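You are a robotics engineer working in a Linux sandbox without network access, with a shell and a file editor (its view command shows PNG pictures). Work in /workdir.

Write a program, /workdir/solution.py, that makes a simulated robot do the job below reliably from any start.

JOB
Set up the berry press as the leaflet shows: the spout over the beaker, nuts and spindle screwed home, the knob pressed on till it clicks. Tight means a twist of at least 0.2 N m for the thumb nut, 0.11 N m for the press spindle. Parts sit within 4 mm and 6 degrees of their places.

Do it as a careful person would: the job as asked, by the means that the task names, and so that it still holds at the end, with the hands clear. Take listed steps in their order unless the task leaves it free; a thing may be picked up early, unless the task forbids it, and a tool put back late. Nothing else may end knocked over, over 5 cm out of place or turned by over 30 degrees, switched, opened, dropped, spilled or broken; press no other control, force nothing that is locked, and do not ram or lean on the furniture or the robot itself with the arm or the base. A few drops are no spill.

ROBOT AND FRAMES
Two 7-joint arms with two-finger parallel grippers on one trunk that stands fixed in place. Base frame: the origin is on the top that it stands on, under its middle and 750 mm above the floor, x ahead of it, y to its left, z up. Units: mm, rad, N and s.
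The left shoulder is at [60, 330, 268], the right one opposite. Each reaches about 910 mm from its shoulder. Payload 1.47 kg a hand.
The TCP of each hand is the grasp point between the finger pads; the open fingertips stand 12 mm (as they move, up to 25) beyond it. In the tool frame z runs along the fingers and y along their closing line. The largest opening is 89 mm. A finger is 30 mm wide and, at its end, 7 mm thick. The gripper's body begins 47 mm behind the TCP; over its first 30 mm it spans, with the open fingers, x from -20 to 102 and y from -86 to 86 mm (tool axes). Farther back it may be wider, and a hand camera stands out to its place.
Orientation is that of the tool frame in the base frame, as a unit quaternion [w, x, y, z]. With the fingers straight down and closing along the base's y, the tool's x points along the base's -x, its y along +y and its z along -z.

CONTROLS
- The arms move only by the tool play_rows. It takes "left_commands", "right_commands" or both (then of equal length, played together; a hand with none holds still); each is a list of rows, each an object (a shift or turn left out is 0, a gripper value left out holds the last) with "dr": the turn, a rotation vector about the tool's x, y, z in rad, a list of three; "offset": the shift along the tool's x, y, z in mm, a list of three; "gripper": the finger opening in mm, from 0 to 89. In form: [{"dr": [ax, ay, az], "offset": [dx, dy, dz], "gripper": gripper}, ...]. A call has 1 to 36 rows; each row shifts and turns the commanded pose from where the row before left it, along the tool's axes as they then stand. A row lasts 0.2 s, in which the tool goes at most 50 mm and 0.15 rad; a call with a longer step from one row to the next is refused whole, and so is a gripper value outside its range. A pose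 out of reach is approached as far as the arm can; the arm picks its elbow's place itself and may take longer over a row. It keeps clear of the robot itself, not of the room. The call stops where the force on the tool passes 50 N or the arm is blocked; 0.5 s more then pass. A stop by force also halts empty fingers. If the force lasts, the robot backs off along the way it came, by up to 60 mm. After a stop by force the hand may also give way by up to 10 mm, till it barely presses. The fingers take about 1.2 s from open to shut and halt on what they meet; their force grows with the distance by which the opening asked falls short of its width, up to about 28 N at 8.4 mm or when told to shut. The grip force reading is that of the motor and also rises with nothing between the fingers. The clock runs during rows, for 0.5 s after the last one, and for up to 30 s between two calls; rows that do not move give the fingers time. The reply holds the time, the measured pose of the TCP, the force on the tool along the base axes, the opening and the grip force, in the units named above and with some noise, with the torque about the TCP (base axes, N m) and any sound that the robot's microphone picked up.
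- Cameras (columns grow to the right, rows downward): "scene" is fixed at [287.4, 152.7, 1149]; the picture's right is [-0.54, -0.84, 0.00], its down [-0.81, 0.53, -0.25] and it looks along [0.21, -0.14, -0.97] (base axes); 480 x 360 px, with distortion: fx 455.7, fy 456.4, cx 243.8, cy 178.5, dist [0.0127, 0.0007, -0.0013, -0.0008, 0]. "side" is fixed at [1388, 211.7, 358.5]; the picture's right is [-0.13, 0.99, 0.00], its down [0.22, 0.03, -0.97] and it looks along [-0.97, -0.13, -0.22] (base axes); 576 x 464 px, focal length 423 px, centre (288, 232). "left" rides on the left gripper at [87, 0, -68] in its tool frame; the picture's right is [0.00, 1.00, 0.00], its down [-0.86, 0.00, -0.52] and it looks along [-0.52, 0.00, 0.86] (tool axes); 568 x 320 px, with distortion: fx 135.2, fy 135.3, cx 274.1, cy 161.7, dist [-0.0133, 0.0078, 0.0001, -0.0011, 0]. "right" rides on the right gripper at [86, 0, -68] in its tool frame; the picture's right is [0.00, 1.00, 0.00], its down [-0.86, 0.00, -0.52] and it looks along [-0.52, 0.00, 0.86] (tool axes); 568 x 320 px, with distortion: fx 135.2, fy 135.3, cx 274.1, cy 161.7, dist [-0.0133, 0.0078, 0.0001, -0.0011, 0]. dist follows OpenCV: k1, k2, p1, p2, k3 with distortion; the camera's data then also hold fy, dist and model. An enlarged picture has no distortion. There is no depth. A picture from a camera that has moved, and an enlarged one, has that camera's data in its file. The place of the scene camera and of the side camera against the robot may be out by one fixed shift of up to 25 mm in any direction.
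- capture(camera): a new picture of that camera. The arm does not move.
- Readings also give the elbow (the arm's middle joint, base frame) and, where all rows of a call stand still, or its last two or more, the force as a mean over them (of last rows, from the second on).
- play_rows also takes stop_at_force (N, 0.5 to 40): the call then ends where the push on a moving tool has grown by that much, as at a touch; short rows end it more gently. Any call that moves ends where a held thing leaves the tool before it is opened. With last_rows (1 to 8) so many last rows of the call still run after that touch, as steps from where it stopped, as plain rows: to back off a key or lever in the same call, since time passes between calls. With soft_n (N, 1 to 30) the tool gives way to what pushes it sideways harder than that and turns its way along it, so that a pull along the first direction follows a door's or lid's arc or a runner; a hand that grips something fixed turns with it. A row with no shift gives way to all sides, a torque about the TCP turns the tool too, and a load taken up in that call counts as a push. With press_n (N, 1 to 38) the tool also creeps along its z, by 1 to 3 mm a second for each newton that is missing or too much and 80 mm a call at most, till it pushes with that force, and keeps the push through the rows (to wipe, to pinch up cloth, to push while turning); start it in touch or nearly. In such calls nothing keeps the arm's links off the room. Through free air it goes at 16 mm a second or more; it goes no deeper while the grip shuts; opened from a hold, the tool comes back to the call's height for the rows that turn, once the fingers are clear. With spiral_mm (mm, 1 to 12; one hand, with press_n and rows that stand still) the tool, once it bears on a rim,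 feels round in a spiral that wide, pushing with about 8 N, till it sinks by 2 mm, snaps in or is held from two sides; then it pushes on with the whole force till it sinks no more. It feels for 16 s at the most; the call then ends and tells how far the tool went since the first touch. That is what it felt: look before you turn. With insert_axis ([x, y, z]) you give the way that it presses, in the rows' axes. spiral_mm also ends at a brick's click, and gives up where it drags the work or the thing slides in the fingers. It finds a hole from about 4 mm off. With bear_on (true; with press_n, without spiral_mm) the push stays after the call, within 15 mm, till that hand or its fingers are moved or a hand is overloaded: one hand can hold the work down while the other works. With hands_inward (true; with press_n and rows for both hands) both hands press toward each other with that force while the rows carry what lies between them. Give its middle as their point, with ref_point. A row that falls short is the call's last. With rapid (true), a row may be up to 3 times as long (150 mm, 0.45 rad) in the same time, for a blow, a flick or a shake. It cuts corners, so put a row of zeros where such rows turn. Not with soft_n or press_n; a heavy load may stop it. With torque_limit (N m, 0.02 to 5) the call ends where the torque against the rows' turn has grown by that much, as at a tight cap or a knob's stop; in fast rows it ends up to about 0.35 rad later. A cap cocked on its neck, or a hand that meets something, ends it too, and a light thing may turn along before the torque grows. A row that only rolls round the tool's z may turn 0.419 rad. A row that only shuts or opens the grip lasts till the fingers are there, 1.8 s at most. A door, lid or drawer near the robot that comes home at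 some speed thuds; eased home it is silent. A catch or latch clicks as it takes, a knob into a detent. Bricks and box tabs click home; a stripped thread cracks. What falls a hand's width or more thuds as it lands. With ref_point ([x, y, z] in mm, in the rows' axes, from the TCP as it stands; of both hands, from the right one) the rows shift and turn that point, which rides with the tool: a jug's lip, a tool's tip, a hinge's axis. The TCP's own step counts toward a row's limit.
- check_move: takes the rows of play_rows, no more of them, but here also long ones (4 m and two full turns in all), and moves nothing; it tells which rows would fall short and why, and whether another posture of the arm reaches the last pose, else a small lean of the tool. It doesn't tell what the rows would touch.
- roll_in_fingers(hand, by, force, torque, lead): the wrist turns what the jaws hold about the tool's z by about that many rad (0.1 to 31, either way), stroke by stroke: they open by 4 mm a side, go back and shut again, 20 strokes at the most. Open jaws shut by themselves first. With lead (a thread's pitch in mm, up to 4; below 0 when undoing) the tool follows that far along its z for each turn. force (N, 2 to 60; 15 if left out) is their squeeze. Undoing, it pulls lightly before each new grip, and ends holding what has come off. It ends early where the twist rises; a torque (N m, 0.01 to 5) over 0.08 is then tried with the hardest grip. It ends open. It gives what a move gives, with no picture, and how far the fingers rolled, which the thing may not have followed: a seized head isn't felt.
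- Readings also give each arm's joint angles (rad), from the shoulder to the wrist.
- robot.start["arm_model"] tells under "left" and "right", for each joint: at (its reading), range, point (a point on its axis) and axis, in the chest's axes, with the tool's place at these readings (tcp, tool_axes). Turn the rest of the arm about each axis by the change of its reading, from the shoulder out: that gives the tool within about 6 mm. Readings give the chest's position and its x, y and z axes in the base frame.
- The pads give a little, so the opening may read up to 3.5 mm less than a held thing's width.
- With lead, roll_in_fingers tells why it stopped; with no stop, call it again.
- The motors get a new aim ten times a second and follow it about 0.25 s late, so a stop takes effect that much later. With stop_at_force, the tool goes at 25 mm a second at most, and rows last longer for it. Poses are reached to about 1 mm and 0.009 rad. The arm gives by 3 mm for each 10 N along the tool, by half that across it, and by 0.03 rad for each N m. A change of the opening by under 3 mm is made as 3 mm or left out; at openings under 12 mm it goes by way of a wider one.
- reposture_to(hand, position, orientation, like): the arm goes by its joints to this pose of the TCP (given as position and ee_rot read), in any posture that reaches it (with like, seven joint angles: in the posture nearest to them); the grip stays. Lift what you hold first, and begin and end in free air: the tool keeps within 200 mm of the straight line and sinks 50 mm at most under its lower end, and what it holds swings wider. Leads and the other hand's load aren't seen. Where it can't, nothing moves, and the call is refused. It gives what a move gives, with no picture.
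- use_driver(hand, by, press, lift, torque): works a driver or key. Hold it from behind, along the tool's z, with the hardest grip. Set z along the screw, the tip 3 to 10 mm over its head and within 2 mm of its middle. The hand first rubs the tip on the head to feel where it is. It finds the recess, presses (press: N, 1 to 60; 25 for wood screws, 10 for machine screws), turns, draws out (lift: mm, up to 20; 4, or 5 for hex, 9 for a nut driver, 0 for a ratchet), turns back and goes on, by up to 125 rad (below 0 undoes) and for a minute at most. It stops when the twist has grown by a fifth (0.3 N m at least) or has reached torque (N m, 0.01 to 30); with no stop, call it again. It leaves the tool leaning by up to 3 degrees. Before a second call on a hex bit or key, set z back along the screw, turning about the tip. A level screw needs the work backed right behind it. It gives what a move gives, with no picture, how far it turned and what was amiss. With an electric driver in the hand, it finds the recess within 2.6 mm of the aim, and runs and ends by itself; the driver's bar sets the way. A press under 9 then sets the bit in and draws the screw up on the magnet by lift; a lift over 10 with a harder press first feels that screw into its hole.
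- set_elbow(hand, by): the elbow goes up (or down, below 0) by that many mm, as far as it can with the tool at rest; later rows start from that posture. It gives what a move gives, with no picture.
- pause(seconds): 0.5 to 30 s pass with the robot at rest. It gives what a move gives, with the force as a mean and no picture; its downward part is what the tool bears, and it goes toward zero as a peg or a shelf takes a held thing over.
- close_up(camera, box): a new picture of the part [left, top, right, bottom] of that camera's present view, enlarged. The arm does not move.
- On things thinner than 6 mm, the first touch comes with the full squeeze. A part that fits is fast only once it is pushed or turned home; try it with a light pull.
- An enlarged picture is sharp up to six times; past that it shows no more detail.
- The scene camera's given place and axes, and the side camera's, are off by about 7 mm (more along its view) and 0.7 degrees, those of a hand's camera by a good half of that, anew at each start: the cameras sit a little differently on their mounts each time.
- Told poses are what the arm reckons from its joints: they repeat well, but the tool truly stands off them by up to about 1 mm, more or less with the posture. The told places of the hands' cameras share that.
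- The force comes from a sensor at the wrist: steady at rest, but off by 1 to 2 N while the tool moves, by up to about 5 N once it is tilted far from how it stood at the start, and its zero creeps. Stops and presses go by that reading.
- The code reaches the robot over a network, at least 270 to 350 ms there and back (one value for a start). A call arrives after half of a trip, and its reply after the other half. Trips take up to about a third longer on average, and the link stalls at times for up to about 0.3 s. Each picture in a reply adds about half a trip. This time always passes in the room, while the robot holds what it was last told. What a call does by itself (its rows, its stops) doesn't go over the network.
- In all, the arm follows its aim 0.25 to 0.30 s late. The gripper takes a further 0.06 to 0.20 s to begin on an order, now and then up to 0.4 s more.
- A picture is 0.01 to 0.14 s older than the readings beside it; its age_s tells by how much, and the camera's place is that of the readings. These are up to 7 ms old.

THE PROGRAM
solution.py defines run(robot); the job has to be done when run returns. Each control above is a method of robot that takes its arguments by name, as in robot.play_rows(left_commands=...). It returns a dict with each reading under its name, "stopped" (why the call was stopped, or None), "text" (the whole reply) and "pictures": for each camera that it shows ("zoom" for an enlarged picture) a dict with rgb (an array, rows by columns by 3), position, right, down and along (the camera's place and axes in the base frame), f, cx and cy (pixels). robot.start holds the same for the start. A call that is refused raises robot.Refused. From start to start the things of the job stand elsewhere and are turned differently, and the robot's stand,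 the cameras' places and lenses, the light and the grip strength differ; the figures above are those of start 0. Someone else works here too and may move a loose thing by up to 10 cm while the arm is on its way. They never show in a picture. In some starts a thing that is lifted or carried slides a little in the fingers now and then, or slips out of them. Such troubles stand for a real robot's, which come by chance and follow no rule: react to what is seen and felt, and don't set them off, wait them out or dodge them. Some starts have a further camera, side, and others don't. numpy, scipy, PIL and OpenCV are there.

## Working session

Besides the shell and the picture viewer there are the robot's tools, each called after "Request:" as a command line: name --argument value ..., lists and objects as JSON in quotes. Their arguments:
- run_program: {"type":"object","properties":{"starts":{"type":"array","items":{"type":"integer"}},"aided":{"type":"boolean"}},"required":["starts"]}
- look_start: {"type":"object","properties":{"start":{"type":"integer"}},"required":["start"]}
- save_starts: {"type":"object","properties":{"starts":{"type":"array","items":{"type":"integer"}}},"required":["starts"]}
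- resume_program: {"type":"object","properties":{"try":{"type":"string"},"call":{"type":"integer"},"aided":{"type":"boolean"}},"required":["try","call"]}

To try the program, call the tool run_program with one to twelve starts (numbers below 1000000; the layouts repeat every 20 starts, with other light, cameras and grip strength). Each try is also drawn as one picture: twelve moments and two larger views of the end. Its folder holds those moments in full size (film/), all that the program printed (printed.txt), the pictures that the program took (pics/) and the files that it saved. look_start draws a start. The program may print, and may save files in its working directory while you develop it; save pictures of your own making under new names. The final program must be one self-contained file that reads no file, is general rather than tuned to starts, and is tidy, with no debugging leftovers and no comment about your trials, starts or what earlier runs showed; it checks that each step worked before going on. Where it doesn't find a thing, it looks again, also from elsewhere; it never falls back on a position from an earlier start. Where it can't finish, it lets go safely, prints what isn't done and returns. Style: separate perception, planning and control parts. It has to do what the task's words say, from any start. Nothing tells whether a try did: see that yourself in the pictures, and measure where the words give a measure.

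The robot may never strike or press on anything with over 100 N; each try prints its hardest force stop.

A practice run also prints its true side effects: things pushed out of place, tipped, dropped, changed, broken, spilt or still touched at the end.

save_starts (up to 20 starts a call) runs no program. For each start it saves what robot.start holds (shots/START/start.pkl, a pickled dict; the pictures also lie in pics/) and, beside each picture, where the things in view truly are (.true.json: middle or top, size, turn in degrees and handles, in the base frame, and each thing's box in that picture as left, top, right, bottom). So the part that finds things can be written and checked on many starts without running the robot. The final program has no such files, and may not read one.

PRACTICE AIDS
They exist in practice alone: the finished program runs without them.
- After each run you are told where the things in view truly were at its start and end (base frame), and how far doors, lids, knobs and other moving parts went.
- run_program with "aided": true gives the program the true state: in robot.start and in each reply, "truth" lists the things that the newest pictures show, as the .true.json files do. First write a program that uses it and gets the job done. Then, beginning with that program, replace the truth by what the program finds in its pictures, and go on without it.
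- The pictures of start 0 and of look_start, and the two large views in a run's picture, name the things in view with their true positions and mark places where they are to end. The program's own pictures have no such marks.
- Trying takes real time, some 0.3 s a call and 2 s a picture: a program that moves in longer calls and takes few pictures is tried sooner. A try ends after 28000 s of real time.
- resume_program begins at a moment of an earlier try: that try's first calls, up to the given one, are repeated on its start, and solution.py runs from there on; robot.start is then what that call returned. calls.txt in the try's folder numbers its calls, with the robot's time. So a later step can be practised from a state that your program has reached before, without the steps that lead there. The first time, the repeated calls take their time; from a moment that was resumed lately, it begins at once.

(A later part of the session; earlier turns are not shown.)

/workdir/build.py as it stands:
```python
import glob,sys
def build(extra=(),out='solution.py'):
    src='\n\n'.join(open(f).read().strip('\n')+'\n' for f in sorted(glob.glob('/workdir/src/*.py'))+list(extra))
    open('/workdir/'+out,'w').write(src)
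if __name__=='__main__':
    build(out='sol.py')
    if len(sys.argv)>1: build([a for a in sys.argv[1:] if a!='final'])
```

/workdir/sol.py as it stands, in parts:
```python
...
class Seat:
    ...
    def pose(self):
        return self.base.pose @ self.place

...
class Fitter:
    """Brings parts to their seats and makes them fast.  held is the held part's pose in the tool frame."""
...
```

```bash
cd /workdir && cat >> x_dbg.py <<'EOF'
_en=Fitter.enter
def _e(self,tool,seat):
    _en(self,tool,seat); d=self.hand.pose.p-tool.p
    if d[2]>3: print(f'   ENTER stop d{d}')
Fitter.enter=_e
_sm=stand_motion
def stand_motion(view,workplace):
    m=_sm(view,workplace); p=workplace.stand.pose.p; print(f'  STANDMOTION d{m@p-p} {np.degrees(m.yaw):.2f}'); return m
EOF
python3 build.py x_dbg.py && cat src/20_fit.py src/25_find.py
```

```text
# ======================================================================================
# Perception: pictures, and the fitting of known outlines to their edges
# ======================================================================================


def camera_pose(picture):
    u, _, vt = np.linalg.svd(np.array([picture[k] for k in ("right", "down", "along")], float).T)
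    return Pose(picture["position"], u @ vt)


class View:
    """An enlarged (hence undistorted) picture with its camera.

    mount corrects the told camera pose.  blockers are solids that hide what lies behind them.
    """

    def __init__(self, picture, mount=None, blockers=()):
        self.told = camera_pose(picture)
        self.camera = self.told @ (mount or Pose())
        self.f = float(picture["f"])
        self.centre = np.array([picture["cx"], picture["cy"]], float)
        rgb = np.asarray(picture["rgb"])[..., :3].astype(np.float32)
        self.size = np.array(rgb.shape[1::-1])
        self.blockers = list(blockers)
        self.smooth(16 * np.sqrt(rgb + 4), 0.8)

    def smooth(self, tone, blur):
        self.tone = cv2.GaussianBlur(tone, (0, 0), blur)
        self.grain = max(float(np.median(edge_tensor(self.tone)[2])) ** 0.5, 0.3)
        self._fields = {}

    def blurred(self, blur):
        view = copy.copy(self)
        if blur > 0:
            view.smooth(self.tone, blur)
        return view

    def behind(self, solids):
        """The same view with more things in the way."""
        view = copy.copy(self)
        view.blockers = self.blockers + solids
        return view

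    def project(self, points):
        local = (points - self.camera.p) @ self.camera.R
        return local[..., :2] / np.maximum(local[..., 2:], 1.0) * self.f + self.centre

    def scale(self, point):
        """Pixels per millimetre at a point."""
        return self.f / max((point - self.camera.p) @ self.camera.R[:, 2], 1.0)

    def inside(self, pixels, border=3):
        return ((pixels > border) & (pixels < self.size - 1 - border)).all(-1)

    def shows(self, points):
        seen = self.inside(self.project(points))
        return seen & ~hidden_by(self.blockers, self.camera.p, points) if seen.any() else seen

    def normals(self, points, tangents):
        along = self.project(points + 0.05 * tangents) - self.project(points)
        along /= np.linalg.norm(along, axis=-1, keepdims=True) + 1e-12
        return np.stack([along[..., 1], -along[..., 0]], -1)

    def field(self, blur):
        blur = round(blur * 2) / 2
        if blur not in self._fields:
            self._fields[blur] = edge_field(cv2.GaussianBlur(self.tone, (0, 0), blur) if blur else self.tone)
        return self._fields[blur]


def sample(image, pixels):
    """Bilinear samples of an image at a two-dimensional array of pixels."""
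    if pixels.size == 0:
        return np.zeros(pixels.shape[:2] + image.shape[2:], np.float32)
    pixels = np.clip(pixels, -10, 10000).astype(np.float32)
    return cv2.remap(image, pixels[..., 0], pixels[..., 1], cv2.INTER_LINEAR, borderMode=cv2.BORDER_REPLICATE)


def edge_tensor(image):
    gx = cv2.Sobel(image, cv2.CV_32F, 1, 0, scale=1 / 8)
    gy = cv2.Sobel(image, cv2.CV_32F, 0, 1, scale=1 / 8)
    return (gx * gx - gy * gy).sum(2), 2 * (gx * gy).sum(2), (gx * gx + gy * gy).sum(2)


def edge_field(image, valid=None):
    """Edges as doubled-angle vectors, whose length levels off at 1 on clear edges."""
    c, s, energy = edge_tensor(image)
    floor = 9 * float(np.median(energy if valid is None else energy[valid])) + 0.2
    return np.dstack([c, s]) / (energy + floor)[..., None]


def doubled(normals):
    return np.stack([normals[..., 0] ** 2 - normals[..., 1] ** 2, 2 * normals[..., 0] * normals[..., 1]], -1)


def placed_outline(outline, pose, view):
    """The points and tangents of an outline that a view shows, in the part's own frame."""
    eye = pose.inverse() @ view.camera.p
    points, tangents = outline(eye)
    end_on = np.abs(((points - eye) * tangents).sum(1)) > 0.9 * np.linalg.norm(points - eye, axis=1)
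    return only((points, tangents), view.shows(pose @ points) & ~end_on)


def search(views, outline, pose, spans, spins=(0.0,), step=1.0):
    """The best match among a grid of shifts along a pose's own axes and a list of spins about its z.

    Of two that match about as well, the one with the smaller shift is taken.
    """
    ticks = [np.arange(-round(span / step), round(span / step) + 1) * step for span in spans]
    shifts = np.stack(np.meshgrid(*ticks), -1).reshape(-1, 3)
    likelihood = 1 - 0.1 * ((shifts / np.maximum(spans, 3)) ** 2).sum(1)
    shifts = shifts @ pose.R.T
    scores = np.zeros((len(spins), len(shifts)))
    for view in views:
        edges = view.field(np.clip(0.55 * step * view.scale(pose.p) - 0.5, 0, 5))
        for k, spin in enumerate(spins):
            turned = pose.turned(spin)
            points, tangents = placed_outline(outline, turned, view)
            pixels = view.project(turned @ points + shifts[:, None])
            normals = view.normals(turned @ points, tangents @ turned.R.T)
            scores[k] += ((sample(edges, pixels) * doubled(normals)).sum(-1) * view.inside(pixels)).sum(1)
    spin, shift = np.unravel_index((scores * likelihood).argmax(), scores.shape)
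    return pose.turned(spins[spin]).shifted(shifts[shift])


@dataclass
class Matches:
    """Outline points, each with the edge pixel found for it along its normal."""
    view: View
    points: np.ndarray
    pixels: np.ndarray
    normals: np.ndarray
    weights: np.ndarray

    def misses(self, pose):
        return ((self.view.project(pose @ self.points) - self.pixels) * self.normals).sum(1)


def match(view, outline, pose, window):
    points, tangents = placed_outline(outline, pose, view)
    pixels = view.project(pose @ points)
    normals = view.normals(pose @ points, tangents @ pose.R.T)
    if len(points) == 0:
        return Matches(view, points, pixels, normals, np.zeros(0))
    offsets = np.arange(-window - 1, window + 1.1, 0.5)
    across = pixels[:, None] + offsets[:, None] * normals[:, None]
    along = np.stack([-normals[:, 1], normals[:, 0]], -1)[:, None]
    profile = sum(sample(view.tone, across + k * along) for k in (-3, -1.5, 0, 1.5, 3)) / 5
    slope = np.linalg.norm(profile[:, 2:] - profile[:, :-2], axis=2)
    before, here, after = slope[:, :-2], slope[:, 1:-1], slope[:, 2:]
    offsets = offsets[2:-2]
    merit = ((here > before) & (here >= after)) * np.sqrt(here) * np.exp(-(offsets / window) ** 2)
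    pick = np.arange(len(points)), merit.argmax(1)
    a, b, c = before[pick], here[pick], after[pick]
    found = merit.max(1) > 0
    offset = np.where(found, offsets[pick[1]] + 0.25 * (a - c) / np.minimum(a - 2 * b + c, -1e-6), 0)
    weights = found * b ** 2 / (b ** 2 + (2.5 * view.grain) ** 2)
    return Matches(view, points, pixels + offset[:, None] * normals, normals, weights)


def solve(matches, pose, prior, freedom, tolerance, mount=None, mount_freedom=np.zeros(6)):
    """Robust least squares for a part's pose and, if wanted, for the camera's mount.

    freedom holds the expected size of the three shifts and three turns from prior, in the
    part's own axes; 0 holds one fixed.
    """
    spread = np.r_[freedom, mount_freedom]
    for _ in range(6):
        rows, misses, weights = [], [], []
        for m in matches:
            if mount is not None:
                m.view.camera = m.view.told @ mount
            camera = m.view.camera
            local = camera.inverse() @ (pose @ m.points)
            depth = np.maximum(local[:, 2:], 1.0)
            pull = m.view.f / depth * np.c_[m.normals, -(m.normals * local[:, :2] / depth).sum(1)]
            on_part = pull @ camera.R.T @ pose.R
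            rows.append(np.c_[on_part, np.cross(m.points, on_part), -pull, -np.cross(local, pull)])
            misses.append(m.misses(pose))
            weights.append(m.weights)
        J, r = np.vstack(rows) * spread, np.concatenate(misses)
        w = np.concatenate(weights) / (1 + (r / tolerance) ** 2) ** 2
        offs = [prior.inverse() @ pose, mount or Pose()]
        strayed = np.concatenate([np.r_[o.p, turn_of(o.R)] for o in offs])
        strayed = np.divide(strayed, spread, out=np.zeros(12), where=spread > 0)
        step = -np.linalg.solve(J.T @ (J * w[:, None]) + np.eye(12), J.T @ (w * r) + strayed) * spread
        pose = pose.nudged(step[:6])
        if mount is not None:
            mount = mount.nudged(step[6:])
    for m in matches:
        if mount is not None:
            m.view.camera = m.view.told @ mount
    return pose, mount


def support(views, outline, pose):
    """The share of an outline's visible points that lie on an edge of their own direction."""
    votes = []
    for view in views:
        points, tangents = placed_outline(outline, pose, view)
        normals = view.normals(pose @ points, tangents @ pose.R.T)
        edges = sample(view.field(max(0.25 * view.scale(pose.p), 0.5)), view.project(pose @ points)[None])[0]
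        votes += list((edges * doubled(normals)).sum(1))
    return float(np.mean(votes)) if len(votes) >= 25 else 0.0


def refine(views, outline, pose, freedom, windows=(6, 4, 3, 2, 2)):
    """Settles an outline on the nearest edges; gives the pose and its support."""
    prior = pose
    for window in windows:
        matches = [match(view, outline, pose, window) for view in views]
        pose, _ = solve(matches, pose, prior, freedom, window / 3)
    return pose, support(views, outline, pose)
# ======================================================================================
# Perception: finding things, and telling exactly where they are
# ======================================================================================

CELL = 1.5
FAINT = 0.3


def locate(views, kind, pose, frame, freedom, spans, spins=(0.0,)):
    """Fits a thing's outline near a pose; gives the fitted pose and its support.

    freedom (see solve), the spans of the search along each axis and its spins about z
    are all meant in the given frame.
    """
    inner = frame.inverse() @ pose
    outline = placed(kind.outline, inner)
    views = [view.blurred(kind.texture * view.scale(frame.p))
             for view in views if len(placed_outline(outline, frame, view)[0])]
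    if not views:
        return pose, 0.0
    frame, score = refine(views, outline, search(views, outline, frame, spans, spins), freedom)
    return frame @ inner, score


def centre_spout(views, pose):
    """Turns a pan onto the strip that is least like the ground or a shadow on it; edges alone mislead here."""
    angles, radii = np.radians(np.arange(-20, 20.1, 0.25)), np.arange(70, 91, 1.5)
    points = pose @ (np.array([np.outer(radii, heading(a - np.pi / 2)) for a in angles]) + Z * SPOUT_HEIGHT)
    oddness = np.zeros(len(angles))
    for view in views:
        seen = view.behind([PAN.solids[0].at(pose)]).shows(points.reshape(-1, 3)).reshape(points.shape[:2])
        colours = sample(view.tone, view.project(points))[:, seen.mean(0) > 0.8]
        if colours.size:
            ground = np.median(colours, 0)
            shade = np.minimum((colours * ground).sum(2) / (ground * ground).sum(1), 1)
            odd = ((colours - shade[..., None] * ground) ** 2).sum(2)
            oddness += (odd / (odd + 150)).sum(1)
    strip = np.ones(2 * round(SPOUT_RADIUS / radii.mean() / (angles[1] - angles[0])) + 1)
    return pose.turned(angles[np.convolve(oddness, strip, "same").argmax()]) if oddness.any() else pose


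def ripple(view, points):
    """How purely the brightness ripples with the spindle's pitch, along the rows of a 1 mm grid of points."""
    pixels = view.project(points)
    image = cv2.GaussianBlur(sample(view.tone, pixels).mean(2), (1, 0), 0, sigmaY=0.8)
    fine = (image - cv2.GaussianBlur(image, (0, 1), 1.5)) * view.inside(pixels, 4)
    phase = 2 * np.pi / SPINDLE_PITCH * np.arange(image.shape[1], dtype=np.float32)
    waves = cv2.GaussianBlur(np.dstack([fine * np.cos(phase), fine * np.sin(phase), fine ** 2]), (0, 1), 5)
    share = 2 * (waves[..., 0] ** 2 + waves[..., 1] ** 2) / (waves[..., 2] + (0.7 * view.grain) ** 2)
    return cv2.blur(share ** 2, (41, 5))


def grid(frame, half_x, half_y):
    """Points 1 mm apart in a frame's xy plane."""
    xs, ys = np.meshgrid(np.arange(-half_x, half_x + 1), np.arange(-half_y, half_y + 1))
    return frame @ np.dstack([xs, ys, 0 * xs])


def thread_support(view, spindle):
    """The purest ripple on about that side of a spindle's thread that faces the camera."""
    middle, axis = spindle @ (Z * THREAD_LENGTH / 2), spindle.R[:, 2]
    across = unit(np.cross(view.camera.p - middle, axis))
    frame = Pose(middle, np.c_[axis, across, np.cross(axis, across)]) @ Pose(Z * 5)
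    return max(float(ripple(view, grid(frame.turned(spin), 21, 5))[:, 21].max()) for spin in (-0.12, -0.06, 0, 0.06, 0.12))


def locate_part(views, kind, pose):
    """Fits a part that lies or stands near a pose; gives the fitted pose and its support."""
    frame = Pose(np.mean([solid.at(pose).pose.p for solid in kind.solids], 0))
    has_yaw = bool(kind.symmetry) or np.sin(pose.tilt) > 0.2
    spins = np.arange(-6, 6.1, 1.5) / kind.radius if has_yaw else [0.0]
    pose, score = locate(views, kind, pose, frame, (4, 4, 0.5, 0.003, 0.003, 0.1 * has_yaw), (5, 5, 0), spins)
    if kind is SPINDLE:
        score += min(0.5 * max(thread_support(view, pose) for view in views), 0.2)
    return centre_spout(views, pose) if kind is PAN else pose, score


def locate_in_hand(views, kind, pose, grip, tool, turned_over):
    """Fits a held part.  It may have slid down between the pads, and so also aside once it is turned over."""
    frame = Pose.upright(pose @ grip.contact, bearing(np.cross(tool.R[:, 1], Z)))
    if turned_over:
        return locate(views, kind, pose, frame, (3, 1, 4, 0.002, 0.002, 0.1), (10, 1, 10), (-0.2, -0.1, 0, 0.1, 0.2))
    return locate(views, kind, pose, frame, (0.1, 1, 4, 0.004, 0.006, 0.01 * bool(kind.symmetry)), (0, 1, 10))


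def locate_seat(views, seat):
    """How far the views have a seat from where it is taken to be, as a motion in the base frame."""
    mouth, base = seat.place.p + Z * seat.entry, seat.base.pose

    def landmarks(eye):
        edges = seat.base.kind.outline(eye)
        return only(edges, np.abs(edges[0][:, 2] - mouth[2]) < 65)

    pose, score = locate(views, replace(seat.base.kind, outline=landmarks), base, Pose(base @ mouth),
                         (1.5, 1.5, 0.5, 0, 0, 0.01), (3, 3, 0))
    return pose @ base.inverse() if score > FAINT else Pose()


def footprint(view, height):
    """The first and the last cell of the part of a level plane that a view takes in."""
    pixels = view.size * [[0, 0], [0, 1], [1, 0], [1, 1]]
    rays = np.c_[(pixels - view.centre) / view.f, np.ones(4)] @ view.camera.R.T
    descent = np.maximum(-rays[:, 2:], 0.55 * np.linalg.norm(rays, axis=1, keepdims=True))
    cells = ((view.camera.p + rays * (view.camera.p[2] - height) / descent)[:, :2] / CELL).astype(int)
    return cells.min(0), cells.max(0)


def level_edges(views, height):
    """The views' edges laid onto a level plane; gives the number of the first cell, and the cells."""
    bounds = np.array([footprint(view, height) for view in views])
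    first = bounds[:, 0].min(0)
    shape = (bounds[:, 1].max(0) - first)[::-1]
    total, count = np.zeros((*shape, 2), np.float32), np.zeros(shape, np.float32)
    for view, (low, high) in zip(views, bounds):
        xs, ys = np.meshgrid(np.arange(low[0], high[0]) * CELL, np.arange(low[1], high[1]) * CELL)
        points = np.dstack([xs, ys, np.full(xs.shape, height)])
        pixels, sparse = view.project(points), points[::4, ::4]
        hidden = hidden_by(view.blockers, view.camera.p, sparse.reshape(-1, 3)).reshape(sparse.shape[:2])
        valid = view.inside(pixels, 4) & (cv2.resize(np.float32(hidden), xs.shape[::-1]) == 0)
        if not valid.any():
            continue
        image = sample(cv2.GaussianBlur(view.tone, (0, 0), 0.4 * CELL * view.scale(points[valid].mean(0))), pixels)
        part = np.s_[low[1] - first[1]:high[1] - first[1], low[0] - first[0]:high[0] - first[0]]
        total[part] += edge_field(image, valid) * valid[..., None]
        count[part] += valid
    return first, cv2.GaussianBlur(total / np.maximum(count, 1)[..., None], (0, 0), 0.6)


def peaks(scores, first, allowed, count):
    """The highest peaks among the allowed cells, each as its spot on the mat and its row and column."""
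    rows, columns = np.nonzero((scores == cv2.dilate(scores, np.ones((13, 13)))) & (scores > 0.2 * scores.max()))
    spots = np.c_[(np.c_[columns, rows] + first) * CELL, np.full(len(rows), MAT_TOP)]
    free = np.nonzero(allowed(spots))[0]
    return [(spots[k], (rows[k], columns[k])) for k in free[np.argsort(-scores[rows[free], columns[free]])][:count]]


def template(points, tangents, half):
    cells = np.round(points / CELL).astype(int) + half
    image = np.zeros((2 * half + 1, 2 * half + 1, 2), np.float32)
    np.add.at(image, (cells[:, 1], cells[:, 0]), doubled(np.cross(tangents, Z)) / len(points))
    return image


def candidates(views, kind, count, allowed=lambda spots: np.ones(len(spots), bool)):
    """The poses, at allowed spots, in which a thing's level edges best match those in the views."""
    rest, level = kind.rest
    first, edges = level_edges(views, MAT_TOP + level)
    points, tangents = kind.top_view
    points, tangents = only((points, tangents), (np.abs(points[:, 2] - level) < 8) & (np.abs(tangents[:, 2]) < 0.5))
    half = int(np.linalg.norm(points[:, :2], axis=1).max() / CELL) + 2
    edges = np.pad(edges, ((half, half), (half, half), (0, 0)))
    looks_round = np.abs((points * tangents).sum(1)).max() < 0.1
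    yaws = [0.0] if looks_round else np.arange(0, 2 * np.pi / (1 if rest.tilt > 0.1 else kind.symmetry), 3 / half)
    scores, best_yaws = -np.inf, 0.0
    for yaw in yaws:
        R = turn(Z * yaw)
        score = cv2.matchTemplate(edges, template(points @ R.T, tangents @ R.T, half), cv2.TM_CCORR)
        scores, best_yaws = np.maximum(scores, score), np.where(score > scores, yaw, best_yaws)
    for spot, cell in peaks(scores, first, allowed, count):
        pose = Pose.upright(spot, best_yaws[cell]) @ rest
        if looks_round and kind.symmetry:
            near = [view for view in views if len(placed_outline(kind.outline, pose, view)[0])]
            pose = search(near, kind.outline, pose, (2, 2, 0), all_round(120), 2.0)
        yield pose


def spindle_candidates(views, allowed, on_floor):
    """The shiny spindle has poor edges, so it is sought by the ripple of its thread."""
    found = []
    for view in views:
        low, high = np.array(footprint(view, MAT_TOP + 11)) * CELL
        for yaw in all_round(36)[:18]:
            frame = Pose.upright(np.r_[(low + high) / 2, MAT_TOP + 11], yaw)
            points = grid(frame, *np.abs(frame.R[:2, :2]).T @ (high - low) / 2)
            strength = ripple(view, points)
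            best = (strength == cv2.dilate(strength, np.ones((21, 21)))) & (strength > 0.12)
            free = allowed(points[best] - 11 * Z) & view.shows(points[best])
            found += [(peak, view, spot, yaw) for peak, spot in zip(strength[best][free], points[best][free])]
    for _, view, spot, yaw in sorted(found, key=lambda entry: -entry[0])[:5]:
        for way in (yaw, yaw + np.pi):
            frame = Pose.upright(on_floor(spot + 13 * heading(way)), way)
            spins = np.linspace(-0.2, 0.2, 9)
            yield locate([view], SPINDLE, frame @ LYING, frame, (3, 3, 0, 0, 0, 0.1), (14, 8, 0), spins)[0]


def fallen_candidates(views, kind, allowed, on_floor):
    """All the ways in which a part may lie, fitted at the spots where edges of every direction crowd."""
    first, edges = level_edges(views, MAT_TOP + 12)
    blur = 0.7 * kind.radius / CELL
    crowding = (cv2.GaussianBlur(np.linalg.norm(edges, axis=2), (0, 0), blur)
                - np.linalg.norm(cv2.GaussianBlur(edges, (0, 0), blur), axis=2))
    for spot, _ in peaks(crowding, first, allowed, 5):
        frame = Pose(on_floor(spot))
        sharpest = sorted([view for view in views if view.shows(spot[None] + 12 * Z)[0]],
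                          key=lambda view: -view.scale(spot))[:2]
        for tilt in (0, *kind.tilts):
            spins = all_round(36) if tilt % 180 else np.arange(0, 2 * np.pi / (kind.symmetry or 100), 0.1)
            rest = kind.tipped(np.radians(tilt))
            pose = search(sharpest, placed(kind.outline, rest), frame, (16, 16, 0), spins, 2.0) @ rest
            if tilt % 180 and kind.symmetry:
                pose = search(sharpest, kind.outline, pose, (0, 0, 0), np.arange(0, 2 * np.pi / kind.symmetry, 0.1))
            yield pose


def favoured(sighting):
    """What was expected has a head start on its rivals."""
    return sighting[0], sighting[1] * 1.1


def best_sighting(sightings, least):
    pose, score = max(sightings, key=lambda sighting: sighting[1], default=(None, 0.0))
    return pose if score > least else None


def stand_motion(view, workplace):
    """How far a view has the stand from where it is taken to be, as a motion in the base frame."""
    stand = workplace.stand.pose
    views = [view.behind(workplace.solids(workplace.stand))]
    pose, score = locate(views, STAND, stand, stand, (4, 4, 0.5, 0, 0, 0.03), (15, 15, 0), np.linspace(-0.1, 0.1, 11))
    return pose.at_height(0) @ stand.inverse() if score > STAND.plain else Pose()


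def find_stand(view):
    """The stand's pose, or None."""
    poses = [search([view], stand_outline, pose, (6, 6, 12), (-0.02, 0, 0.02), 1.5)
             for pose in candidates([view], STAND, 3)]
    freedom = (5, 5, 10, 0.01, 0.01, 0.03)
    return best_sighting([refine([view], stand_outline, pose, freedom, (3, 2, 2)) for pose in poses], STAND.plain)


def find_part(views, part, workplace):
    """A part's pose: where it was, or else wherever the views show one of its kind; or None."""
    kind, stand, others = part.kind, workplace.stand.pose, workplace.solids(part)
    views = [view.behind(others + [LEAFLET.at(stand)]) for view in views]

    def on_mat(spots):
        room = np.min([solid.distance(spots + 2 * Z) for solid in others], 0)
        return (room > kind.solids[0].half[:2].min() - 4) & (MAT.at(stand).distance(spots) < 35)

    def on_table(spots):
        room = np.min([solid.distance(spots + 25 * Z) for solid in others], 0)
        return (room > 0) & (TABLE.at(stand).distance(spots - (MAT_TOP + 1) * Z) < 0)

    sightings = [favoured(locate_part(views, kind, part.pose))] if part.pose else []
    if part.handled or best_sighting(sightings, kind.plain + 0.2) is None:
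        if kind is SPINDLE:
            poses = spindle_candidates(views, on_table, workplace.on_floor)
        else:
            poses = list(candidates(views, kind, 4, on_mat))
            if part.handled and kind.tilts:
                poses += fallen_candidates(views, kind, on_table, workplace.on_floor)
        sightings += [locate_part(views, kind, pose) for pose in poses]
    return best_sighting(sightings, kind.plain)


def calibrate(views, stands):
    """The stand's pose, the hand camera's true place against its told one, and their support.

    views show the stand from several sides, and stands are its poses as each has them.
    """
    matches = [match(view, stand_outline, stand, 2) for view, stand in zip(views, stands)]
    prior = Pose.upright(np.mean([stand.p for stand in stands], 0) * [1, 1, 0], stands[0].yaw)
    freedom, mount_freedom = (20, 20, 0, 0, 0, 0.05), (4, 4, 6, 0.007, 0.007, 0.007)
    stand, mount = prior, Pose()
    for tolerance in (50, 10, 3, 1):
        stand, mount = solve(matches, stand, prior, freedom, tolerance, mount, mount_freedom)
    for window in (3, 2):
        matches = [match(view, stand_outline, stand, window) for view in views]
        stand, mount = solve(matches, stand, prior, freedom, window / 3, mount, mount_freedom)
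    return stand, mount, min(support([view], stand_outline, stand) for view in views)
```

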